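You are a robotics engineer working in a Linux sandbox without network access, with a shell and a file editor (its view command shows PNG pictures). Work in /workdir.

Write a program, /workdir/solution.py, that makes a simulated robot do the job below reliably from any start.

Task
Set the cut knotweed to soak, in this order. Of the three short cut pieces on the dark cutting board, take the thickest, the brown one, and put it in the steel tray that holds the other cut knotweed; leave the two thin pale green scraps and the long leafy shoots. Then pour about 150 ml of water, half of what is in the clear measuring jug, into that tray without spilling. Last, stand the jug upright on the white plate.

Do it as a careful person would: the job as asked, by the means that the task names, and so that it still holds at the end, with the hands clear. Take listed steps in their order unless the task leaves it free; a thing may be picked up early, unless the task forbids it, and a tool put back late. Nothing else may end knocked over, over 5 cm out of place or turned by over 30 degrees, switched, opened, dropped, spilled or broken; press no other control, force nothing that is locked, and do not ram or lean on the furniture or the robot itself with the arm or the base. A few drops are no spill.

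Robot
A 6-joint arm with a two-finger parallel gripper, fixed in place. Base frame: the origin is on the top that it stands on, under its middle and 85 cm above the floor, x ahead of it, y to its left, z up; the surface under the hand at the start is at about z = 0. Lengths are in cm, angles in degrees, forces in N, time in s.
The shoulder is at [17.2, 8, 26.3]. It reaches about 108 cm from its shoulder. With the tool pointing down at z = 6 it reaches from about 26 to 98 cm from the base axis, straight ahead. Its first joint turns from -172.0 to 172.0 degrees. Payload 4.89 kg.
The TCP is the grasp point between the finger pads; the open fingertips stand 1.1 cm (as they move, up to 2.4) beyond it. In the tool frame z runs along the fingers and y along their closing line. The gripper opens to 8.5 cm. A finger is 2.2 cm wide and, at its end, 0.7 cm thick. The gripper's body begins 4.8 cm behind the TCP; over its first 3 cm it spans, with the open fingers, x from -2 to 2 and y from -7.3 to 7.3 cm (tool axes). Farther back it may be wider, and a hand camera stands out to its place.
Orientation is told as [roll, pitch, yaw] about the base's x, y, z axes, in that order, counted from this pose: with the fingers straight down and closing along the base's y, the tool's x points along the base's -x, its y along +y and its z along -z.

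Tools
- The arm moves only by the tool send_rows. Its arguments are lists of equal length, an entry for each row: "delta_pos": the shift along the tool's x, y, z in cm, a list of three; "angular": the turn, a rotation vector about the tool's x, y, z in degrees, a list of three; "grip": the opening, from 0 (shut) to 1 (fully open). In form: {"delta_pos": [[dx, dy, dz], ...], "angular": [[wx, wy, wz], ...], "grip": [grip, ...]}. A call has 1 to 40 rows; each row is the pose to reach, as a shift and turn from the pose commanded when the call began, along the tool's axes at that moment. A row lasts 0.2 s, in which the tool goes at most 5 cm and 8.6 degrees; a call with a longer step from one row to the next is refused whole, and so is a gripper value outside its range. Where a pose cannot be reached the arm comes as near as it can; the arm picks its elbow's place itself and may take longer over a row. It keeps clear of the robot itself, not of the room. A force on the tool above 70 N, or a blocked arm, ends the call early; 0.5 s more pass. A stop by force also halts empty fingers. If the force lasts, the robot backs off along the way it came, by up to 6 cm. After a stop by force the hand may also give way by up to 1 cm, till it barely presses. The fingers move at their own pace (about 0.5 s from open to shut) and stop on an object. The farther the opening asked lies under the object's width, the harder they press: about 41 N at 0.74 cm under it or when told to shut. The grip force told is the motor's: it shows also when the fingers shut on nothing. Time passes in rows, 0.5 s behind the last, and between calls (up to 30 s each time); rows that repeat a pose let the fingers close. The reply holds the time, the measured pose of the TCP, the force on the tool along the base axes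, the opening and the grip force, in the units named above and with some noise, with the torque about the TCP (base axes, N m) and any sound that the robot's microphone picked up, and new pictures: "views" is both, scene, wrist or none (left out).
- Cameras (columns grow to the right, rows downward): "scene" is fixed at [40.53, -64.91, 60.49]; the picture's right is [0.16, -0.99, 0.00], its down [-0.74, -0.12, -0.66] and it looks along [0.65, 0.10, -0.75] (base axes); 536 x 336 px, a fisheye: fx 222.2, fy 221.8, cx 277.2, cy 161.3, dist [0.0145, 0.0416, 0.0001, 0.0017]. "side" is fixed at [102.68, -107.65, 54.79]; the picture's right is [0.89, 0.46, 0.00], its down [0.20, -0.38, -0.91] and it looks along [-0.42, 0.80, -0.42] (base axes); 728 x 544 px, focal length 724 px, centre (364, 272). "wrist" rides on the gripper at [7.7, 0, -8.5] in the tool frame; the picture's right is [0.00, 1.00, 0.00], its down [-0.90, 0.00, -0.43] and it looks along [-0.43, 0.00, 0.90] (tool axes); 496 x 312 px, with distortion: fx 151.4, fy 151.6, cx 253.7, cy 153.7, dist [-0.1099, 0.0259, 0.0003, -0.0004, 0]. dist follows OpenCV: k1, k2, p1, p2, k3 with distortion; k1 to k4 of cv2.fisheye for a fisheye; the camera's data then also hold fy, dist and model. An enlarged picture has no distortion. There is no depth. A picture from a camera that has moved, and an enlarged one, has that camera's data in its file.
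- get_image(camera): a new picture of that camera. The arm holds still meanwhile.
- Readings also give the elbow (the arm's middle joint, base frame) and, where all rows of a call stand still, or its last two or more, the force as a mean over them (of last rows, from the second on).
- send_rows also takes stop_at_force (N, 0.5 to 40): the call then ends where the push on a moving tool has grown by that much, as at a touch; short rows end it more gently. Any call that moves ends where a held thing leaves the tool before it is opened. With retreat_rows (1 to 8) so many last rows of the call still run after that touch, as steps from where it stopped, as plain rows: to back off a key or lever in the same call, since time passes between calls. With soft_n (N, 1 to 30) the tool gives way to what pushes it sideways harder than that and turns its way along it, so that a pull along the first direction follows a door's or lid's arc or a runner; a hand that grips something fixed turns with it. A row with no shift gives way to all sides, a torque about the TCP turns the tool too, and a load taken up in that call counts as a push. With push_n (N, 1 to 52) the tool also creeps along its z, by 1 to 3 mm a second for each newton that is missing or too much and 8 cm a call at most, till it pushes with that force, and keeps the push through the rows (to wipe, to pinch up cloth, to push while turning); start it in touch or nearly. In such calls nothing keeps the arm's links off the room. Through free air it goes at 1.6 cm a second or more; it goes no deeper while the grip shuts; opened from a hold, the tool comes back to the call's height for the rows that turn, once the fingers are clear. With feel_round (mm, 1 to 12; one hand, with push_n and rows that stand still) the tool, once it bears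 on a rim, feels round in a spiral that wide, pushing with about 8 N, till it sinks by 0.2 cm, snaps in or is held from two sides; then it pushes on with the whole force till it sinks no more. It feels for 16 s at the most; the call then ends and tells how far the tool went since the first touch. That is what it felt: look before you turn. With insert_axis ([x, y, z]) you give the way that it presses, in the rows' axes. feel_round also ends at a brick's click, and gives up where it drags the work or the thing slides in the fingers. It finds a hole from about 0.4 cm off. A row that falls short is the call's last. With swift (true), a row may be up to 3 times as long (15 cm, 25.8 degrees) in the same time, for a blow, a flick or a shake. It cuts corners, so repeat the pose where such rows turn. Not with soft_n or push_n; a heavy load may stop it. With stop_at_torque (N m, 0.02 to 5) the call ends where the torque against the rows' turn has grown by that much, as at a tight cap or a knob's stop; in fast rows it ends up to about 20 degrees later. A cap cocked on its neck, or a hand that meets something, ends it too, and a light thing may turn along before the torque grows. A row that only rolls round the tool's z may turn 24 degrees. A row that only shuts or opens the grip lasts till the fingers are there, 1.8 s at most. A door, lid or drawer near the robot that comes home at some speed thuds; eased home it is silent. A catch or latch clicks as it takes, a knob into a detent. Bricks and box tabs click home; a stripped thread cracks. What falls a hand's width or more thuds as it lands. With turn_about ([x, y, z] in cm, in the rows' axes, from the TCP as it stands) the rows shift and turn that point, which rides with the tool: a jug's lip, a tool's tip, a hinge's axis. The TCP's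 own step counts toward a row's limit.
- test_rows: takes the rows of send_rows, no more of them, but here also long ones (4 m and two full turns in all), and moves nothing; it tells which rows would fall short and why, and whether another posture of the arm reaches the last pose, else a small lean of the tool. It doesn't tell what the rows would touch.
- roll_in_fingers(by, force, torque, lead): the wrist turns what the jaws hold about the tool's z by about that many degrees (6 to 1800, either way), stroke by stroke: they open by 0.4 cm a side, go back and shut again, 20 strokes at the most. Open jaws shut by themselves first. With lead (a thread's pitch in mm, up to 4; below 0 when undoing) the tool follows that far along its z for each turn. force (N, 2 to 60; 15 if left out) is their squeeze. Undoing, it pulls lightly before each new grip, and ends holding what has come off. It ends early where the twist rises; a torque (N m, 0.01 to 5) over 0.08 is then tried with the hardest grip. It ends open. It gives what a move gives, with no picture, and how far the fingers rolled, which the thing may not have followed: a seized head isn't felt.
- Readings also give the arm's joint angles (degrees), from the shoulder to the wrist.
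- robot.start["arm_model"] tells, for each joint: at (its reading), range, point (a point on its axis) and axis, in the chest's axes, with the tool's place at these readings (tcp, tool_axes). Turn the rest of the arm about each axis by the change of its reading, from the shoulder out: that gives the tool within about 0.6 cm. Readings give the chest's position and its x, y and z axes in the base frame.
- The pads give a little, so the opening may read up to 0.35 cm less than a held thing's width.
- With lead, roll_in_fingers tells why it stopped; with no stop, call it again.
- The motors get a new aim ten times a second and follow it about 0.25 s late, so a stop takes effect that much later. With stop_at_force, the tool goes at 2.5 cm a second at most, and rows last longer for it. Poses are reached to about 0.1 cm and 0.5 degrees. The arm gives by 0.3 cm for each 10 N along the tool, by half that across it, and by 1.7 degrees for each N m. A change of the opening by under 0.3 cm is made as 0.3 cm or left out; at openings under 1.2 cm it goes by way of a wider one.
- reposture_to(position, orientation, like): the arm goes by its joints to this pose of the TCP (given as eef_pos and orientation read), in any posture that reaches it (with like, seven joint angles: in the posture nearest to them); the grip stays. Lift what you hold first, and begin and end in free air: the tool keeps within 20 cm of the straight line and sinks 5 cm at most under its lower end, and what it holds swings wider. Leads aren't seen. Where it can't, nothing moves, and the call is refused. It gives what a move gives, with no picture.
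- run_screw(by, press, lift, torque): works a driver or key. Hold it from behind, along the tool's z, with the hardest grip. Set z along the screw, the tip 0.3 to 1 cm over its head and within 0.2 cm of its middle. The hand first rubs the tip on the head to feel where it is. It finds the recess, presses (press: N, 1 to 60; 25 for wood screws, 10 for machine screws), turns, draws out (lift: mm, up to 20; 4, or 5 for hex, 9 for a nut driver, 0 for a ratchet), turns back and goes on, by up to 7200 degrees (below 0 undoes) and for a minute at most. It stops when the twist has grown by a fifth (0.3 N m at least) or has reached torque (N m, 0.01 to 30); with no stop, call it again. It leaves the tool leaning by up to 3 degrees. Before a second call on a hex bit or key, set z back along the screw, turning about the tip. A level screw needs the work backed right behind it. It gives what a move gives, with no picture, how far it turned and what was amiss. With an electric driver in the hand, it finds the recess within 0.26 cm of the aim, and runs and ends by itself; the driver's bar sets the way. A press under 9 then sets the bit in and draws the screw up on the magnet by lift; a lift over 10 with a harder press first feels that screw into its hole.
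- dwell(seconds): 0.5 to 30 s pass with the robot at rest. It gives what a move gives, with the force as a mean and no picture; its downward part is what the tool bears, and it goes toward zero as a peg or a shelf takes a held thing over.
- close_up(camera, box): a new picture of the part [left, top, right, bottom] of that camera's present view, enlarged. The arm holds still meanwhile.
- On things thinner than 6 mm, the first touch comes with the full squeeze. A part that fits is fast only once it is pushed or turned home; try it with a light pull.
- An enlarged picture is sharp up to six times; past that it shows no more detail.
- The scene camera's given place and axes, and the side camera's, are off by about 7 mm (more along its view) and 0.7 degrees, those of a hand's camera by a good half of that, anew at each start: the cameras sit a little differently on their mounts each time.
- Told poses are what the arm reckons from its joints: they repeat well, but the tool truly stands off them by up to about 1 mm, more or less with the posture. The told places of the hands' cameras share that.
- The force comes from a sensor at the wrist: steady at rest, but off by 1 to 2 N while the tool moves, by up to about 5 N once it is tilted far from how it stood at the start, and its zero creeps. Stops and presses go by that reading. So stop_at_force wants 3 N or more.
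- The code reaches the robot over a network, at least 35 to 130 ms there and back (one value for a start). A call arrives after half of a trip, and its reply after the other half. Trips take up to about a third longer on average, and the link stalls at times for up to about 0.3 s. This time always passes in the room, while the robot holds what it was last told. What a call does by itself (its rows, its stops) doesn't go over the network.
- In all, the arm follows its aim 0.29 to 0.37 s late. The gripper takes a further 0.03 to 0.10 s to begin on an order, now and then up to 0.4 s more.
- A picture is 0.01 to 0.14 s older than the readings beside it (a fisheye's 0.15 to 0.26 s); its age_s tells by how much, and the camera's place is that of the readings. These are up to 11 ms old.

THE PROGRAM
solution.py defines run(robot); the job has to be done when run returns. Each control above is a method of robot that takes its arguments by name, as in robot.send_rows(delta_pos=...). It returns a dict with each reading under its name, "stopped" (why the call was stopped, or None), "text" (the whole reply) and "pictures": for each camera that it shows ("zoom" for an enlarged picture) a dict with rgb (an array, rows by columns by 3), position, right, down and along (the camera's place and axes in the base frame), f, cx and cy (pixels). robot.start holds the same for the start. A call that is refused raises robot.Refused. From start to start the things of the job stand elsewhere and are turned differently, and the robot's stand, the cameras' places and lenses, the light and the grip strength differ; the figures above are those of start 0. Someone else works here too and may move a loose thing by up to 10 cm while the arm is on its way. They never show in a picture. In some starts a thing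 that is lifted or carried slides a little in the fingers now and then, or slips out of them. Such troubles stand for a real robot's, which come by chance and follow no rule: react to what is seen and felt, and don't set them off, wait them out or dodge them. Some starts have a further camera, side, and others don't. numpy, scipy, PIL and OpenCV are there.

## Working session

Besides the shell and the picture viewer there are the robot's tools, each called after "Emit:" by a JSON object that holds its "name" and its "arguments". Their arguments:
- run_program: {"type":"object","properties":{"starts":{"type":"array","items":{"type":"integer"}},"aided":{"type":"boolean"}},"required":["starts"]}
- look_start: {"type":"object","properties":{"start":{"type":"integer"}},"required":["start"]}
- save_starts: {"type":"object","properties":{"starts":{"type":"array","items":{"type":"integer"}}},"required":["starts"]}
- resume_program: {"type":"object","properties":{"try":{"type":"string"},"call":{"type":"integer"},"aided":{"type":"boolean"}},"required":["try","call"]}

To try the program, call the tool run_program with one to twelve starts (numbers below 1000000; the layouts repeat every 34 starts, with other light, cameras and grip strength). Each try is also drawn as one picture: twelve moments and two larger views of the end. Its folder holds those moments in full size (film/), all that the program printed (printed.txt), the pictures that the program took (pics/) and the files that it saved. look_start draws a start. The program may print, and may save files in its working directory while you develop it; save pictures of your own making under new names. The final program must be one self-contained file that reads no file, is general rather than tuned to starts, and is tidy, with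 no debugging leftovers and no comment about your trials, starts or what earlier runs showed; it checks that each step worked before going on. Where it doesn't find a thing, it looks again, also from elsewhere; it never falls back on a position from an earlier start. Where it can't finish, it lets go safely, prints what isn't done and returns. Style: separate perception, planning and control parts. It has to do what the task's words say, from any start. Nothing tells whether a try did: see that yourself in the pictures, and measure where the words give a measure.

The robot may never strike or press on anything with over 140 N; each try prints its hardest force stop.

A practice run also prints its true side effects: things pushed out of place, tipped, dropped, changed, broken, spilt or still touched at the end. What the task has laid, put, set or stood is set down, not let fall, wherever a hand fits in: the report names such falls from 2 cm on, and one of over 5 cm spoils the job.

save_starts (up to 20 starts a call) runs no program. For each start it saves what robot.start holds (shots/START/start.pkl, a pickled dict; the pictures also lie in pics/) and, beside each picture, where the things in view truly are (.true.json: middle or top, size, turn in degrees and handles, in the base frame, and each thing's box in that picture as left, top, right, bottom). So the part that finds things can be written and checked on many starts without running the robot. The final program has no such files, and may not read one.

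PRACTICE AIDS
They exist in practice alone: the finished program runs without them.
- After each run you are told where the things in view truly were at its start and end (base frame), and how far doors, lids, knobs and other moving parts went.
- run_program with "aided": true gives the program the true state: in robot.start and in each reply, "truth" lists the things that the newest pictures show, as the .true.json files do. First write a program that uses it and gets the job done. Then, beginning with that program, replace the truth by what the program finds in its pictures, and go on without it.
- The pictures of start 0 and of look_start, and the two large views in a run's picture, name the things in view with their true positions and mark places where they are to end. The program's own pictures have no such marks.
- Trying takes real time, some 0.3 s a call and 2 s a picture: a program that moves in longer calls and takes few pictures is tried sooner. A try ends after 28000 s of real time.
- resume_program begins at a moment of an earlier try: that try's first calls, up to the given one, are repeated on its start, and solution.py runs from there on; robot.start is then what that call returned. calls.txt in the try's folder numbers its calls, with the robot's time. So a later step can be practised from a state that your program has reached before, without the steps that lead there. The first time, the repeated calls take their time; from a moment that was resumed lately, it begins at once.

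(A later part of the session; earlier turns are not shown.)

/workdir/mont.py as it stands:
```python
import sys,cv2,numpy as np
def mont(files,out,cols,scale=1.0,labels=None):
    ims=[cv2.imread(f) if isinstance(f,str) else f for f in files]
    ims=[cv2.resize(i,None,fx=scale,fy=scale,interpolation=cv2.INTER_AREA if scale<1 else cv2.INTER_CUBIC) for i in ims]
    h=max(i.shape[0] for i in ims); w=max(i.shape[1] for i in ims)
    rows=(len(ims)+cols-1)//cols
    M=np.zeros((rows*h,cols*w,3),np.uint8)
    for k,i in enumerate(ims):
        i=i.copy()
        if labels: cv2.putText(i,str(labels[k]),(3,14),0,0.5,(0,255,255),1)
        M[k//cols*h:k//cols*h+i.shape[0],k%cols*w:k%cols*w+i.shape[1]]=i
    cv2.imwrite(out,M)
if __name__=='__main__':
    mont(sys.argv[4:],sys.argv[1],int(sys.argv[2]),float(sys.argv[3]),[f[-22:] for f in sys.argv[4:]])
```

```bash
cd /workdir && cat src/c_kin.py src/c_plan.py src/d_control.py
```

```text
# ======================================================================================
# Planning
# ======================================================================================

ARM_AXIS = np.array([6.0, 0.0, 26.3])   # on the first joint's axis, at the shoulder's height
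UPPER_ARM, FOREARM, WRIST_OFFSET, WRIST_LINK, TOOL_LENGTH = 42.5, 39.2, 13.4, 10.0, 24.2
JOINT_LIMITS = np.array([[-165, 165], [-90, 107], [8, 140], [-60, 265], [25, 155], [-168, 168]])
TRAVEL_HEIGHT = 22.0


def solve_arm(position, axes):
    """Joint angles for this tool pose, elbow up, and the reach that is left (below 0: too far)."""
    along = axes[:, 2]
    wrist = position - TOOL_LENGTH * along - ARM_AXIS
    radius = max(np.hypot(wrist[0], wrist[1]), WRIST_OFFSET)
    q1 = bearing(wrist) - np.degrees(np.arcsin(WRIST_OFFSET / radius))
    ahead, side = heading(q1), heading(q1 + 90)
    link = np.cross(along, side)
    link /= max(np.linalg.norm(link), 1e-9)
    joint = wrist - WRIST_LINK * link
    out, up = joint @ ahead, joint[2]
    span = np.hypot(out, up)
    bend = np.arccos(np.clip((span ** 2 - UPPER_ARM ** 2 - FOREARM ** 2)
                             / (2 * UPPER_ARM * FOREARM), -1, 1))
    lift = np.arctan2(out, up) - np.arctan2(FOREARM * np.sin(bend),
                                            UPPER_ARM + FOREARM * np.cos(bend))
    pitch = np.arctan2(-link[2], link @ ahead)
    swing = np.arccos(np.clip(along @ side, -1, 1))
    roll = np.arctan2(np.cross(-link, axes[:, 0]) @ along, -link @ axes[:, 0])
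    angles = np.r_[q1, np.degrees([lift, bend, lift + bend - pitch, swing, roll])]
    return angles, UPPER_ARM + FOREARM - span


def reachable(position, axes, spare=1.0):
    angles, left = solve_arm(position, axes)
    wrist = position - TOOL_LENGTH * axes[:, 2]
    return bool(left > spare and gap(wrist, ARM_AXIS) > 27 and gap(position, ARM_AXIS) > 27
                and np.all((angles > JOINT_LIMITS[:, 0]) & (angles < JOINT_LIMITS[:, 1])))


def yaw_and_lean(position, axes):
    """Split a pose into a yaw, on the branch that the last joint can reach, and a lean."""
    axis = np.cross(-UP, axes[:, 2])
    size = np.linalg.norm(axis)
    lean = axis / max(size, 1e-9) * np.degrees(np.arctan2(size, -axes[2, 2]))
    yaw = bearing(-(from_rotvec(-lean) @ axes)[:, 0])
    angles, _ = solve_arm(position, axes)
    branch = angles[0] - angles[5]
    yaw = branch + wrap(yaw - branch)
    return yaw, turn(UP, -yaw) @ lean


def path_between(start, end, step, turn_step, ease=False, pivot=np.zeros(3)):
    """Poses, one a row; `pivot` (tool axes) goes straight, and the lean rides with the yaw."""
    (yaw0, lean0), (yaw1, lean1) = yaw_and_lean(*start), yaw_and_lean(*end)
    first, last = start[0] + start[1] @ pivot, end[0] + end[1] @ pivot
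    rows = max(np.linalg.norm(last - first) / step,
               np.hypot(yaw1 - yaw0, np.linalg.norm(lean1 - lean0)) * 1.15 / turn_step)
    count = max(1, int(np.ceil(rows * (np.pi / 2 if ease else 1))))
    shares = np.arange(1, count + 1) / count
    path = []
    for s in (1 - np.cos(np.pi * shares)) / 2 if ease else shares:
        axes = turn(UP, yaw0 + s * (yaw1 - yaw0)) @ from_rotvec(lean0 + s * (lean1 - lean0)) @ TOOL_DOWN
        path.append((first + s * (last - first) - axes @ pivot, axes))
    return path


def raised(pose, height):
    return pose[0] + height * UP, pose[1]


def view_pose(target, azimuth, slant, distance):
    """A pose in reach with the camera about at this azimuth from the target, `slant` off the vertical."""
    for more_slant, swing, more_lean in sorted(grid([0, 8, 16, 24], around(0, 60, 20), [0, 10, 20]).tolist(),
                                               key=lambda c: c[0] + 0.8 * abs(c[1]) + c[2]):
        side, a = heading(azimuth + swing), np.radians(min(slant + more_slant, 50))
        axes = turn(np.cross(UP, side), np.degrees(a) - 10 + more_lean) @ tool_down(azimuth + swing + 180)
        camera = np.asarray(target, float) + distance * (np.sin(a) * side + np.cos(a) * UP)
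        position = camera - axes @ CAMERA_IN_TOOL
        if reachable(position, axes):
            return position, axes
    return None


def front_of(board):
    """The azimuth of the board's long edge that is nearer to the robot."""
    return min((board.yaw + 90, board.yaw - 90), key=lambda a: gap(board.centre + heading(a), ARM_AXIS))


FINGERTIP = 2.35     # how far the nearly shut fingertips stand beyond the TCP
PIECE_GRIP = 0.5     # the piece's middle is held so far behind the fingertips


def piece_grasp(piece, near_yaw):
    """Fingers down across the piece, the hand turned as little as can be."""
    position = piece.centre + (FINGERTIP - PIECE_GRIP) * UP
    yaws = sorted((piece.yaw, piece.yaw + 180), key=lambda yaw: abs(wrap(yaw - near_yaw)))
    return next(((position, tool_down(yaw)) for yaw in yaws if reachable(position, tool_down(yaw))), None)


def piece_place(tray, contents, near_yaw):
    """The tool pose that lays the piece on a free, low part of the tray's floor, along its slope."""
    spots = grid(around(0, 5.0, 0.5), around(0, 3.5, 0.5))
    beyond = np.abs(spots[:, None] - contents[None, :, :2]) - [2.4, Piece.length / 2]
    room = np.linalg.norm(np.maximum(beyond, 0), axis=-1).min(1, initial=2.0)
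    x, y = spots[np.argmax(room - spots @ tray.axes[2, :2] - 0.02 * np.abs(spots[:, 0]))]
    position = tray.floor_point(x, y) + tray.axes[:, 2] * (Piece.thickness / 2 + FINGERTIP - PIECE_GRIP)
    quarter = min((90, -90), key=lambda q: abs(wrap(tray.pose[2] + q - near_yaw)))
    return position, tray.axes @ tool_down(quarter)


def handle_grasp(foot, yaw):
    """One finger behind the handle and one inside the wall: the jug can't swing as it is tipped."""
    out = heading(yaw)
    return foot + 7.75 * out + 11.3 * UP, turn(np.cross(UP, out), 3.0) @ tool_down(yaw + 90)


def rim_grasp(foot, azimuth, lean, side):
    """A pinch on the wall at this azimuth, the hand leaning along the wall."""
    out, z = heading(azimuth), Jug.height - 1.7
    axes = turn(np.cross(UP, out), 3.5) @ turn(out, lean) @ tool_down(azimuth + side)
    return foot + (Jug.radius(z) - Jug.wall / 2) * out + z * UP, axes


def can_take(grasp, lift):
    return reachable(*grasp, spare=1.5) and reachable(*raised(grasp, lift))


def free_standing_places(jug, board, plate):
    """Places on the counter before the board, each with the lift that the jug needs on its way."""
    front = heading(front_of(board))

    def ahead(point):
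        return (point - board.centre) @ front - Board.width / 2

    farthest = max(ahead(jug.foot), ahead(plate) - 5.0, 12.0)
    for shift in grid(around(0, 50, 2.0), around(0, 50, 2.0), [0.0]):
        place = at_height(jug.foot + shift, 0.0)
        if 8.5 <= ahead(place) <= farthest and gap(place, ARM_AXIS) <= gap(jug.foot, ARM_AXIS):
            way = jug.foot + np.linspace(0, 1, 25)[:, None] * shift
            to_plate = np.linalg.norm((way - plate)[:, :2], axis=1) - Plate.radius
            room = np.minimum(to_plate, board.outside(way)) - Jug.foot_radius
            if room[-1] > 2.0:
                yield place, 1.5 if room.min() > 1.0 else 3.5


def plan_shift(jug, board, plate):
    """How to bring the jug's handle into reach: the rim pinch, the lift, the new place and the turn."""
    pinches = []
    for offset, lean, side in grid(np.r_[-130:-49:10, 50:131:10], around(0, 40, 5), [90, -90]):
        grasp = rim_grasp(jug.foot, jug.yaw + offset, lean, side)
        if can_take(grasp, 7.0):
            pinches.append((0.5 * abs(lean) + 0.1 * abs(abs(offset) - 85), grasp))
    pinches.sort(key=lambda pinch: pinch[0])
    goals = [(gap(place, jug.foot) + 0.08 * abs(angle) + 5 * lift, lift, place, angle)
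             for place, lift in free_standing_places(jug, board, plate) for angle in around(0, 180, 15)
             if gap(place + 7.75 * heading(jug.yaw + angle), ARM_AXIS) < 86.0]
    goals.sort(key=lambda goal: goal[0])
    for _, lift, place, angle in goals[:300]:
        if not all(can_take(handle_grasp(place, jug.yaw + angle + error), 10.0) for error in (-8, 8)):
            continue
        for _, grasp in pinches[:12]:
            steps = [Hold(grasp, jug).upright(place, jug.yaw + a) for a in np.linspace(0, angle, 7)]
            swing = yaw_and_lean(*steps[-1])[0] - yaw_and_lean(*grasp)[0]
            if abs(swing - angle) < 1 and all(can_take(step, 7.0) for step in steps):
                return grasp, lift, place, angle
    return None


class Hold:
    """How the jug sits in the hand: turns places of the jug into tool poses."""

    def __init__(self, pose, jug):
        self.foot = pose[1].T @ (jug.foot - pose[0])
        self.axes = pose[1].T @ jug.axes

    def tool_pose(self, place, jug_axes, point=np.zeros(3)):
        """The tool pose that has the jug turned to `jug_axes` and this point of it at `place`."""
        axes = jug_axes @ self.axes.T
        return place - axes @ (self.foot + self.axes @ point), axes

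    def upright(self, foot, yaw):
        return self.tool_pose(foot, turn(UP, yaw))

    def jug_at(self, pose):
        foot = pose[0] + pose[1] @ self.foot
        lean_x, lean_y, yaw = Rotation.from_matrix(pose[1] @ self.axes).as_euler("xyz", degrees=True)
        return Jug([foot[0], foot[1], yaw, Jug.floor, foot[2], lean_x, lean_y])


LIP = np.array([-Jug.rim_radius - Jug.spout_reach, 0.0, Jug.height])
WEIR = np.array([-6.40, 0.0, Jug.height])    # the flow dies when the water has sunk to this point
CARRY_HEIGHT = 8.0                           # of the jug's foot, over the shoots and the tray


def tilt_to_keep(volume):
    """The tilt at which the jug holds just this much."""
    cells = grid(around(0, 6, 0.2), around(0, 6, 0.2), np.arange(Jug.floor + 0.05, Jug.height, 0.1))
    cells = cells[np.hypot(cells[:, 0], cells[:, 1]) < Jug.radius(cells[:, 2]) - Jug.wall]
    tilts = np.arange(85.0, 20.0, -1.0)
    kept = [0.004 * np.sum((cells - WEIR) @ [np.sin(a), 0, np.cos(a)] < 0) for a in np.radians(tilts)]
    return float(np.interp(volume, kept, tilts))


def pour_yaw(tray, board):
    """The handle's direction for pouring along the tray, with the hand camera on the near side."""
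    return min((tray.pose[2], tray.pose[2] + 180), key=lambda yaw: abs(wrap(yaw - 90 - front_of(board))))


def pour_pose(hold, tray, yaw, tilt):
    """The tool pose with the lip over the tray's middle and the foot just clear of the tray."""
    a = np.radians(tilt)
    foot_below_lip = Jug.height * np.cos(a) + (LIP[0] + Jug.foot_radius) * np.sin(a)
    height = max(np.interp(tilt, [0, 45], [CARRY_HEIGHT, 6.5]) + foot_below_lip, 8.5)
    return hold.tool_pose(at_height(tray.centre + heading(yaw), height),
                          turn(UP, yaw) @ turn([0, 1, 0], -tilt), LIP)


def standing_yaw(hold, foot, present):
    """The handle's direction, nearest to the present one, with which the jug can be stood at `foot`."""
    for change in sorted(around(0, 180, 10), key=abs):
        if can_take(hold.upright(foot, present + change), CARRY_HEIGHT):
            return present + change
    return None


# ======================================================================================
# Control
# ======================================================================================

FULL_OPENING = 8.5


class Trouble(Exception):
    """A step didn't work."""


class Arm:
    """Moves the tool by poses in the base frame, and takes pictures with the hand camera."""

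    def __init__(self, robot):
        self.robot = robot
        self.grip = min(robot.start["opening"] / FULL_OPENING, 1.0)
        self.mount = np.zeros(6)
        self.take_reading(robot.start)
        self.first_pose, self.first_view = self.pose, View(robot.start["pictures"]["wrist"])

    def take_reading(self, reading):
        self.reading = reading
        self.opening = reading["opening"]
        axes = Rotation.from_euler("xyz", reading["orientation"], degrees=True).as_matrix() @ TOOL_DOWN
        self.pose = (np.array(reading["eef_pos"], float), axes)

    @property
    def yaw(self):
        return bearing(-self.pose[1][:, 0])

    def follow(self, path, grips=None, **options):
        """Goes through these poses, one a row. Returns why it was stopped, or None."""
        grips = [self.grip] * len(path) if grips is None else list(grips)
        position, axes = self.pose
        while path:
            turns = [to_rotvec(axes.T @ row[1]) for row in path[:40]]
            count = next((k for k, angles in enumerate(turns) if np.linalg.norm(angles) > 165), len(turns))
            self.take_reading(self.robot.send_rows(
                delta_pos=[(axes.T @ (row[0] - position)).tolist() for row in path[:count]],
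                angular=[angles.tolist() for angles in turns[:count]],
                grip=[float(grip) for grip in grips[:count]], **options))
            self.grip = grips[count - 1]
            if self.reading["stopped"]:
                return self.reading["stopped"]
            if "out of reach" in self.reading["text"]:
                return "a pose is out of reach"
            position, axes = path[count - 1]
            path, grips = path[count:], grips[count:]
        return None

    def move(self, pose, step=4.0, turn_step=8.0, opening=None, **shape):
        path = path_between(self.pose, pose, step, turn_step, **shape) + [pose]
        stopped = self.follow(path, None if opening is None else [opening / FULL_OPENING] * len(path))
        if stopped:
            raise Trouble(f"the arm was stopped: {stopped}")

    def travel(self, pose, opening=FULL_OPENING):
        """Goes to a pose with an empty hand, above everything on the counter."""
        height = min(TRAVEL_HEIGHT, max(self.pose[0][2], pose[0][2]))
        if gap(self.pose[0], pose[0]) > 12:
            height = TRAVEL_HEIGHT
        if self.pose[0][2] < height - 2.5:
            self.move(raised(self.pose, height - self.pose[0][2]))
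        if pose[0][2] < height - 2.5:
            self.move(raised(pose, height - pose[0][2]), opening=opening)
        self.move(pose, opening=opening)

    def feel_to(self, pose, step, force=3.0):
        """Goes slowly toward a pose. Returns whether it touched something on the way."""
        return bool(self.follow(path_between(self.pose, pose, step, 2.0), stop_at_force=force))

    def set_opening(self, *openings):
        """Takes the fingers through these openings, one a row, and lets them settle."""
        grips = [np.clip(opening / FULL_OPENING, 0, 1) for opening in openings + openings[-1:] * 2]
        self.follow([self.pose] * len(grips), grips)

    def load(self):
        """The downward force on the tool at rest."""
        self.take_reading(self.robot.dwell(seconds=0.6))
        return -self.reading["mean force"][2]

    def look(self):
        picture = self.robot.get_image(camera="wrist")["pictures"]["wrist"]
        return View(picture, self.mount, self.opening)

    def look_closely(self, target, radius):
        """An enlarged picture that shows at least `radius` around the target."""
        view, (position, axes) = self.first_view, self.first_pose
        target = position + axes @ self.pose[1].T @ (target - self.pose[0])
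        size = np.array([view.width, view.height])
        share = np.clip(2 * view.focal[1] * radius / np.linalg.norm(target - view.position) / view.height,
                        0.17, 0.99)
        half = share * size / 2
        middle = np.clip(view.project(target), half, size - half)
        box = [int(edge) for edge in (*(middle - half), *(middle + half))]
        picture = self.robot.close_up(camera="wrist", box=box)["pictures"]["zoom"]
        return View(picture, self.mount, self.opening)

    def look_from(self, target, azimuth, slant, distance, radius=None):
        """Goes to a viewpoint and takes a picture, enlarged if a radius is given."""
        pose = view_pose(target, azimuth, slant, distance)
        if pose is None:
            return None
        self.travel(pose)
        return self.look() if radius is None else self.look_closely(target, radius)
```

```bash
cd /workdir && cat src/e_job.py dev/hook.py dev/dv.py mk.sh
```

```text
# ======================================================================================
# The job
# ======================================================================================

ASKED_VOLUME = 150.0
PIECE_CARRY_HEIGHT = 9.0    # of the TCP: the piece just clears the shoots and the tray's rim
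JUG_HOVER = 7.0


def in_reach(points):
    distance = np.linalg.norm((points - ARM_AXIS)[..., :2], axis=-1)
    return (distance > 32) & (distance < 120)


class Job:
    def __init__(self, arm):
        self.arm = arm
        self.board = self.tray = self.contents = self.plate = None
        self.hold = None        # how the jug sits in the hand, while it is held
        self.jug_home = None    # the jug as it stood when it was last taken
        self.has_piece = False

    # ---- looking -----------------------------------------------------------------------

    def survey(self):
        """Finds the board and the tray, and from these views how the hand camera truly sits."""
        for direction in (-15, -40, 0, -65, -15):
            aim = 62 * heading(direction)
            overview = self.arm.look_from(aim, 225, 15, 42)
            board = overview and find_board([overview], aim, 50)
            if not board:
                continue
            front = front_of(board)
            behind = board.centre - 18 * heading(front)
            views = [self.arm.look_from(board.centre, front, 10, 32, 19),
                     self.arm.look_from(board.centre, front - 90, 35, 32, 17),
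                     self.arm.look_from(behind, front - 90, 15, 27, 15),
                     self.arm.look_from(board.centre, front - 180, 10, 30, 17),
                     self.arm.look_from(behind, front, 15, 27, 15)]
            views = [view for view in views if view] + [overview]
            mount = calibrate_mount(views, board.centre - 5 * heading(front))
            note('mount',mount)
            if mount is None:
                continue
            self.arm.mount = mount
            for view in views:
                view.set_mount(mount)
            self.board = find_board([views[0], overview], board.centre, 32)
            if self.board:
                if not self.take_tray_from([views[-2], views[2]], behind):
                    self.locate_tray(behind)
                return
        raise Trouble("the cutting board was not found")

    def take_tray_from(self, views, aim):
        guesses = find_outline(views[0], Tray.rim + 4 * UP, aim, 28, np.arange(-90, 90, 3.0), 3)
        tray = fit_tray([Edges(view) for view in views], guesses)
        contents = tray_contents(views[0], tray) if tray else []
        if len(contents) < 50:
            return False
        self.tray, self.contents = tray, contents
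        return True

    def locate_tray(self, aim):
        front = front_of(self.board)
        for shift in (0, 12, -12):
            target = at_height(aim, 3.0) + shift * heading(front + 90)
            views = [self.arm.look_from(target, front - 90, 15, 32, 22),
                     self.arm.look_from(target, front, 15, 32, 22)]
            if all(views) and self.take_tray_from(views[::-1], target):
                return
        raise Trouble("the steel tray was not found")

    def piece_in(self, view, centre, half):
        """The thick piece outside the tray, on the board or on the counter beside it."""
        def allowed(points):
            return (self.board.outside(points) < 12) & ~self.tray.covers(points, 0.3)

        piece = find_piece(view, centre, half, Board.top + Piece.thickness / 2, allowed)
        if piece and self.board.outside(piece.centre) > 0.3:
            piece = find_piece(view, piece.centre, 6, Piece.thickness / 2, allowed)
        return piece

    def locate_piece(self):
        front = front_of(self.board)
        for swing, slant, distance, radius in ((0, 10, 32, 21), (-90, 20, 36, 26), (-180, 10, 34, 24)):
            view = self.arm.look_from(self.board.centre, front + swing, slant, distance, radius)
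            piece = view and self.piece_in(view, self.board.centre, 36)
            if piece:
                return piece
        return None

    def look_along_counter(self, more=False):
        """Views of the counter before the board, and the middle of what they show."""
        front = front_of(self.board)
        middle, along = at_height(self.board.centre, 0) + 28 * heading(front), heading(front + 90)
        stops = ((-20, 15), (10, 30), (40, 30)) if more else ((5, 15), (33, 15))
        views = [self.arm.look_from(middle + shift * along, front, slant, 42) for shift, slant in stops]
        return [view for view in views if view], middle + 20 * along

    def floor_under(self, point):
        if self.plate is not None and gap(point, self.plate) < 5.0:
            return Plate.floor
        return Board.top if self.board.outside(point) == 0 else 0.0

    def look_at_jug(self, guess):
        toward_robot, target = bearing(ARM_AXIS - guess), at_height(guess, 1.0)
        views = [self.arm.look_from(target, toward_robot + swing, slant, 33, 13.5)
                 for swing, slant in ((40, 45), (-40, 45), (0, 30))]
        edges = [Edges(view) for view in views if view]
        return fit_jug(edges, guess, 3.0, self.floor_under(guess)) if len(edges) > 1 else None

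    def locate_jug(self, guess=None):
        """The jug, looked for first where it should be and then all along the counter."""
        jug = None if guess is None else self.look_at_jug(guess)
        if jug:
            return jug
        for more in (False, False, True):
            views, middle = self.look_along_counter(more)
            plate = find_plate(views, middle, 60)
            self.plate = self.plate if plate is None else plate
            for guess in spot_water(views, middle, 60, in_reach, 3 if more else 1):
                jug = self.look_at_jug(guess)
                if jug and self.plate is not None:
                    return jug
        raise Trouble("the jug or the plate was not found")

    # ---- the piece ---------------------------------------------------------------------

    def holds_piece(self):
        self.has_piece = 0.95 < self.arm.opening < 2.0
        return self.has_piece

    def pick_piece(self, piece):
        """Comes down on the piece, following it if it is moved. Returns whether it is held."""
        arm = self.arm
        for _ in range(4):
            grasp = piece_grasp(piece, arm.yaw)
            if grasp is None:
                raise Trouble("the piece is out of reach")
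            arm.travel(raised(grasp, 7.0))
            seen = self.piece_in(arm.look_closely(piece.centre, 7.0), piece.centre, 8)
            if seen is None:
                return False
            settled = gap(seen.centre, piece.centre) < 1.0 and abs(wrap(2 * (seen.yaw - piece.yaw))) < 30
            piece = seen
            if settled:
                break
        grasp = piece_grasp(piece, arm.yaw)
        arm.move(raised(grasp, 2.5), opening=2.7)
        if not arm.feel_to(grasp, 0.3, 4.0):
            arm.set_opening(2.0, 1.4, 0.6)
        note('gripped',arm.opening,arm.reading['grip_force'])
        if self.holds_piece():
            return True
        arm.set_opening(2.7)
        arm.move(raised(arm.pose, 6.0))
        return False

    def lay_piece(self):
        """Carries the held piece low to the tray and lays it down. Returns where, or None."""
        arm = self.arm
        origin = arm.pose
        place = piece_place(self.tray, self.contents, front_of(self.board) + 180)
        note('place',self.tray.local(place[0]),len(self.contents))
        above = (at_height(place[0], PIECE_CARRY_HEIGHT), place[1])
        try:
            arm.move(raised(origin, 1.5), step=1.0)
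            if not self.holds_piece():
                return None
            arm.move((at_height(origin[0], PIECE_CARRY_HEIGHT), origin[1]), step=2.0)
            arm.move(above, step=3.0, ease=True)
        except Trouble:
            if self.holds_piece():
                raise
        if not self.holds_piece():
            return None
        if not tray_stayed(arm.look(), self.tray):
            arm.move((at_height(origin[0], PIECE_CARRY_HEIGHT), origin[1]), step=3.0, ease=True)
            self.set_piece_down(origin)
            self.locate_tray(self.tray.centre)
            return None
        self.set_piece_down(place)
        return place[0]

    def set_piece_down(self, pose):
        arm = self.arm
        arm.follow(path_between(arm.pose, raised(pose, 1.2), 1.5, 4.0))
        touched = arm.feel_to(raised(pose, -0.6), 0.12)
        note('piece down',touched,arm.pose[0]-pose[0],arm.opening,arm.reading['ft_force'])
        arm.set_opening(1.6, 2.0, 2.6)
        self.has_piece = False
        arm.move(raised(arm.pose, 7.0), step=2.0)

    def piece_is_in_tray(self):
        """Whether a thick piece lies in the tray where there was none before."""
        view = self.arm.look_from(self.tray.centre, front_of(self.board), 15, 27, 15)

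        def allowed(points):
            local = self.tray.local(points)[..., :2]
            nearest = cKDTree(self.contents).query(local)[0]
            return self.tray.covers(points, -1.0) & (nearest > 0.6)

        height = self.tray.floor_point(0, 0)[2] + Piece.thickness / 2
        return find_piece(view, self.tray.centre, 14, height, allowed) is not None

    def put_piece_in_tray(self):
        for _ in range(6):
            piece = self.locate_piece()
            if piece is None:
                if self.piece_is_in_tray():
                    return
                raise Trouble("the thick piece was not found")
            if self.pick_piece(piece) and self.lay_piece() is not None and self.piece_is_in_tray():
                return
        raise Trouble("the thick piece could not be carried to the tray")

    # ---- the jug -----------------------------------------------------------------------

    def grip_jug(self, jug, grasp, wide, width):
        """Comes down with the fingers `wide` apart and shuts them. Returns whether they hold it."""
        arm = self.arm
        arm.travel(raised(grasp, JUG_HOVER))
        if not jug_stayed(arm.look(), jug):
            return False
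        arm.move(raised(grasp, JUG_HOVER - 1.5), opening=wide)
        if not arm.feel_to(grasp, 0.4, 4.0):
            arm.set_opening(*np.arange(wide, max(width - 0.5, 1.2), -0.4), 0.0, 0.0)
            note('jug gripped',arm.opening,arm.reading['grip_force'],arm.reading['ft_force'],arm.pose[0]-grasp[0])
            if abs(arm.opening - width) < 0.5:
                self.hold, self.jug_home = Hold(arm.pose, jug), jug
                self.held_width, self.wide = arm.opening, wide
                return True
        arm.set_opening(wide)
        arm.move(raised(arm.pose, JUG_HOVER), step=1.5)
        return False

    def carry_jug(self, foot, yaw, step=2.0):
        self.arm.move(self.hold.upright(foot, yaw), step, 5.0, ease=True, pivot=self.hold.foot)

    def set_jug_down(self, foot, yaw):
        """Lowers the jug till it stands, lets go and draws the hand out upward."""
        arm = self.arm
        touched = arm.feel_to(self.hold.upright(foot - 1.5 * UP, yaw), 0.16)
        note('jug down',touched,self.hold.jug_at(arm.pose).foot-foot,arm.opening,arm.reading['ft_force'])
        arm.set_opening(*np.linspace(self.held_width + 0.3, self.wide, 4))
        self.hold = None
        arm.move(raised(arm.pose, JUG_HOVER), step=1.5)

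    def shift_jug(self, jug):
        """Takes the jug by its rim to where its handle is in reach. Returns where it should stand."""
        plan = plan_shift(jug, self.board, self.plate)
        if plan is None:
            raise Trouble("the jug is out of reach")
        grasp, lift, place, angle = plan
        note('shift',lift,place-jug.foot,angle,'lean',np.linalg.norm(yaw_and_lean(*grasp)[1]))
        if not self.grip_jug(jug, grasp, 3.0, 0.3):
            return jug.foot
        self.carry_jug(jug.foot + lift * UP, jug.yaw, 0.7)
        probe(self,'rim lifted')
        self.carry_jug(at_height(place, jug.foot[2] + lift), jug.yaw, 1.5)
        self.carry_jug(at_height(place, jug.foot[2] + lift), jug.yaw + angle)
        probe(self,'rim turned')
        self.set_jug_down(place, jug.yaw + angle)
        return place

    def take_jug(self, guess=None):
        """Ends with the jug held by its handle, a little above where it stood."""
        for _ in range(7):
            jug = self.locate_jug(guess)
            guess = jug.foot
            grasp = handle_grasp(jug.foot, jug.yaw)
            if not can_take(grasp, 10.0):
                guess = self.shift_jug(jug)
            elif self.grip_jug(jug, grasp, 6.9, 4.85):
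                self.check_hold()
                self.carry_jug(jug.foot + 3.0 * UP, jug.yaw, 0.7)
                return jug
        raise Trouble("the jug could not be gripped")

    def check_hold(self):
        """Looks at how the jug sits in the hand now. Returns it as seen, or None, and the view."""
        arm = self.arm
        view = arm.look()
        expected = self.hold.jug_at(arm.pose)
        probe(self,'check')
        return None, view

    def pour_down_to(self, volume, present):
        arm, yaw = self.arm, pour_yaw(self.tray, self.board)
        first, last = tilt_to_keep(present) - 4.0, tilt_to_keep(volume)
        note('pour',present,volume,first,last)

        def tip(tilts):
            stopped = arm.follow([pour_pose(self.hold, self.tray, yaw, tilt) for tilt in tilts])
            if stopped:
                raise Trouble(f"the pour was stopped: {stopped}")

        tip(np.linspace(0, first, 24)[1:])
        tip(np.r_[np.arange(first, last, 0.35), last])
        probe(self,'tipped')
        arm.take_reading(arm.robot.dwell(seconds=4.0))
        probe(self,'tipped')
        tip(np.r_[last - 1, np.linspace(last - 3, 0, 20), 0])

    def pour_water(self):
        jug = self.take_jug()
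        self.check_hold()
        self.keep = jug.water - (ASKED_VOLUME + jug.water / 2) / 2
        yaw = pour_yaw(self.tray, self.board)
        before_board = at_height(self.board.centre, CARRY_HEIGHT) + Board.width / 2 * heading(front_of(self.board))
        self.carry_jug(at_height(jug.foot, CARRY_HEIGHT), jug.yaw)
        self.carry_jug(before_board, jug.yaw)
        self.carry_jug(before_board, yaw)
        self.check_hold()
        self.carry_jug(self.hold.jug_at(pour_pose(self.hold, self.tray, yaw, 0.0)).foot, yaw)
        held, view = self.check_hold()
        tray_stayed(view, self.tray)
        self.pour_down_to(self.keep, jug.water)
        self.check_hold()

    def stand_jug_on_plate(self):
        arm = self.arm
        yaw = self.hold.jug_at(arm.pose).yaw
        for height in (CARRY_HEIGHT, 4.0):
            yaw = standing_yaw(self.hold, self.plate, yaw)
            self.carry_jug(at_height(self.plate, height), yaw)
            held, view = self.check_hold()
            plate = find_plate([view], self.plate, 24)
            self.plate = self.plate if plate is None else plate
        self.carry_jug(at_height(self.plate, Plate.floor + 2.2), yaw, 1.0)
        self.set_jug_down(at_height(self.plate, Plate.floor), yaw)
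        jug = self.look_at_jug(self.plate)


def run(robot):
    job = Job(Arm(robot))
    job.survey()
    job.put_piece_in_tray()
    job.pour_water()
    job.stand_jug_on_plate()


import pickle,traceback
np.set_printoptions(precision=2,suppress=True,linewidth=200)
LOG=[]; NOTES=[]; STATE={'t':0,'n':0}
def _f(x):
    if isinstance(x,(float,np.floating)): return '%.2f'%x
    return str(np.array(x)) if isinstance(x,(list,tuple)) else str(x)
def note(*a): NOTES.append('[%d %.0f] '%(STATE['n'],STATE['t'])+' '.join(_f(x) for x in a))
def _truth(r,name):
    T=r.get('truth') or []; T=T['things'] if isinstance(T,dict) else T
    return next((t for t in T if t['name']==name),None)
def probe(job,name,held=None):
    arm=job.arm
    if 'truth' not in arm.robot.start: return
    t=_truth(arm.robot.get_image(camera='wrist'),'measuring jug') if name!='check' else _truth(LOG[-1],'measuring jug')
    LOG[-1]['hold']=(job.hold.jug_at(arm.pose).pose,name,arm.pose)
    if not t: return
    for j,n in((job.hold.jug_at(arm.pose),'exp'),(held,'fit')):
        if j: note('  ',name,j.axes.T@(np.array(t['centre'])-j.foot-j.axes@[1.35,0,7.27]),'tilt',t['tilt'],'vs',np.degrees(np.arccos(j.axes[2,2])),'yaw',wrap(t['yaw']-j.yaw),'open',arm.opening)
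class Proxy:
    def __init__(s,r): s.r=r; s.start=r.start; s.Refused=r.Refused; s.last=r.start
    def __getattr__(s,n):
        def f(**k):
            r=getattr(s.r,n)(**k); STATE['n']+=1
            if 'time_s' in r: STATE['t']=r['time_s']; s.last=r
            if r.get('stopped') and 'as much as was asked' not in r['stopped']: note('STOP',r['stopped'][:110])
            if n in('get_image','close_up'):
                LOG.append(dict(name=str(STATE['n']),pic=list(r['pictures'].values())[0],truth=r.get('truth'),last={q:s.last[q] for q in('eef_pos','orientation','opening','time_s')}))
            return r
        return f
_run=run
def run(robot):
    try: _run(Proxy(robot))
    except Exception: note(traceback.format_exc()); print('CRASH',traceback.format_exc()[-300:])
    open('notes.txt','w').write('\n'.join(NOTES)+'\n')
    pickle.dump(LOG,open('log.pkl','wb'))
import sys,pickle,glob,time
sys.path.insert(0,'/workdir')
from mont import mont
for f in sorted(glob.glob('/workdir/src/[a-c]*.py')): exec(compile(open(f).read(),f,'exec'))
np.set_printoptions(precision=2,suppress=True,linewidth=170)
def tr(L,name,upto=None):
    out=None
    for e in L[:upto]:
        T=e.get('truth') or []; T=T['things'] if isinstance(T,dict) else T
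        for t in T:
            if t['name']==name: out=t
    return out
def bgr(x): return np.clip(x[...,::-1],0,255).astype(np.uint8).copy()
def gimg(x,lo,hi): return np.repeat(np.clip((x-lo)/(hi-lo)*255,0,255).astype(np.uint8)[...,None],3,2)
def dots(im,uv,col=(0,0,255),k=1):
    for u in np.asarray(uv).reshape(-1,2)*k+(k-1)/2:
        x,y=int(round(u[0])),int(round(u[1]))
        if 0<=x<im.shape[1] and 0<=y<im.shape[0]: im[y,x]=col
    return im
def load(run,s): return pickle.load(open(glob.glob(f'/workdir/runs/{run:03d}_start{s}/log.pkl')[0],'rb'))
def note(*a): print(*a)
def jug_curves(view,j):
    eye=((view.position-j.foot)@j.axes)[None]
    P=[Jug.rim(),Jug.handle_outline(eye)[0][0],Jug.side_outline(eye)[0][0],Jug.near_foot(eye)[0][0]]
    P=np.vstack(P)@j.axes.T+j.foot
    W=Jug.water_line((view.position-j.foot)[None],j.pose[3:4],176)[0][0]+j.foot+j.pose[3]*(j.axes[:,2]-UP)
    return np.vstack([P,W])
def show(view,P,k=2,gain=1.0):
    im=cv2.resize(bgr(view.rgb*gain),None,fx=k,fy=k,interpolation=cv2.INTER_CUBIC)
    for u,c in zip(view.project(P)*k+(k-1)/2,view.clear(P)): cv2.circle(im,(int(round(u[0])),int(round(u[1]))),1,(0,0,255) if c else (255,0,0),-1)
    return im
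def mount_of(run,s):
    l=[x for x in open(f'/workdir/runs/{run:03d}_start{s}/notes.txt') if ' mount ' in x][-1]
    return np.array(l.split('[')[2].split(']')[0].split(),float)
def true_jug(e,level=4.35):
    t=tr([e],'measuring jug'); ax=np.array(t['centre'])-1.35*heading(t['yaw'])
    return Jug([ax[0],ax[1],t['yaw'],level,ax[2]-7.27,0,0])
cd /workdir; cat src/*.py dev/hook.py > solution.py; python3 -c "import ast;ast.parse(open(\"solution.py\").read())"
```

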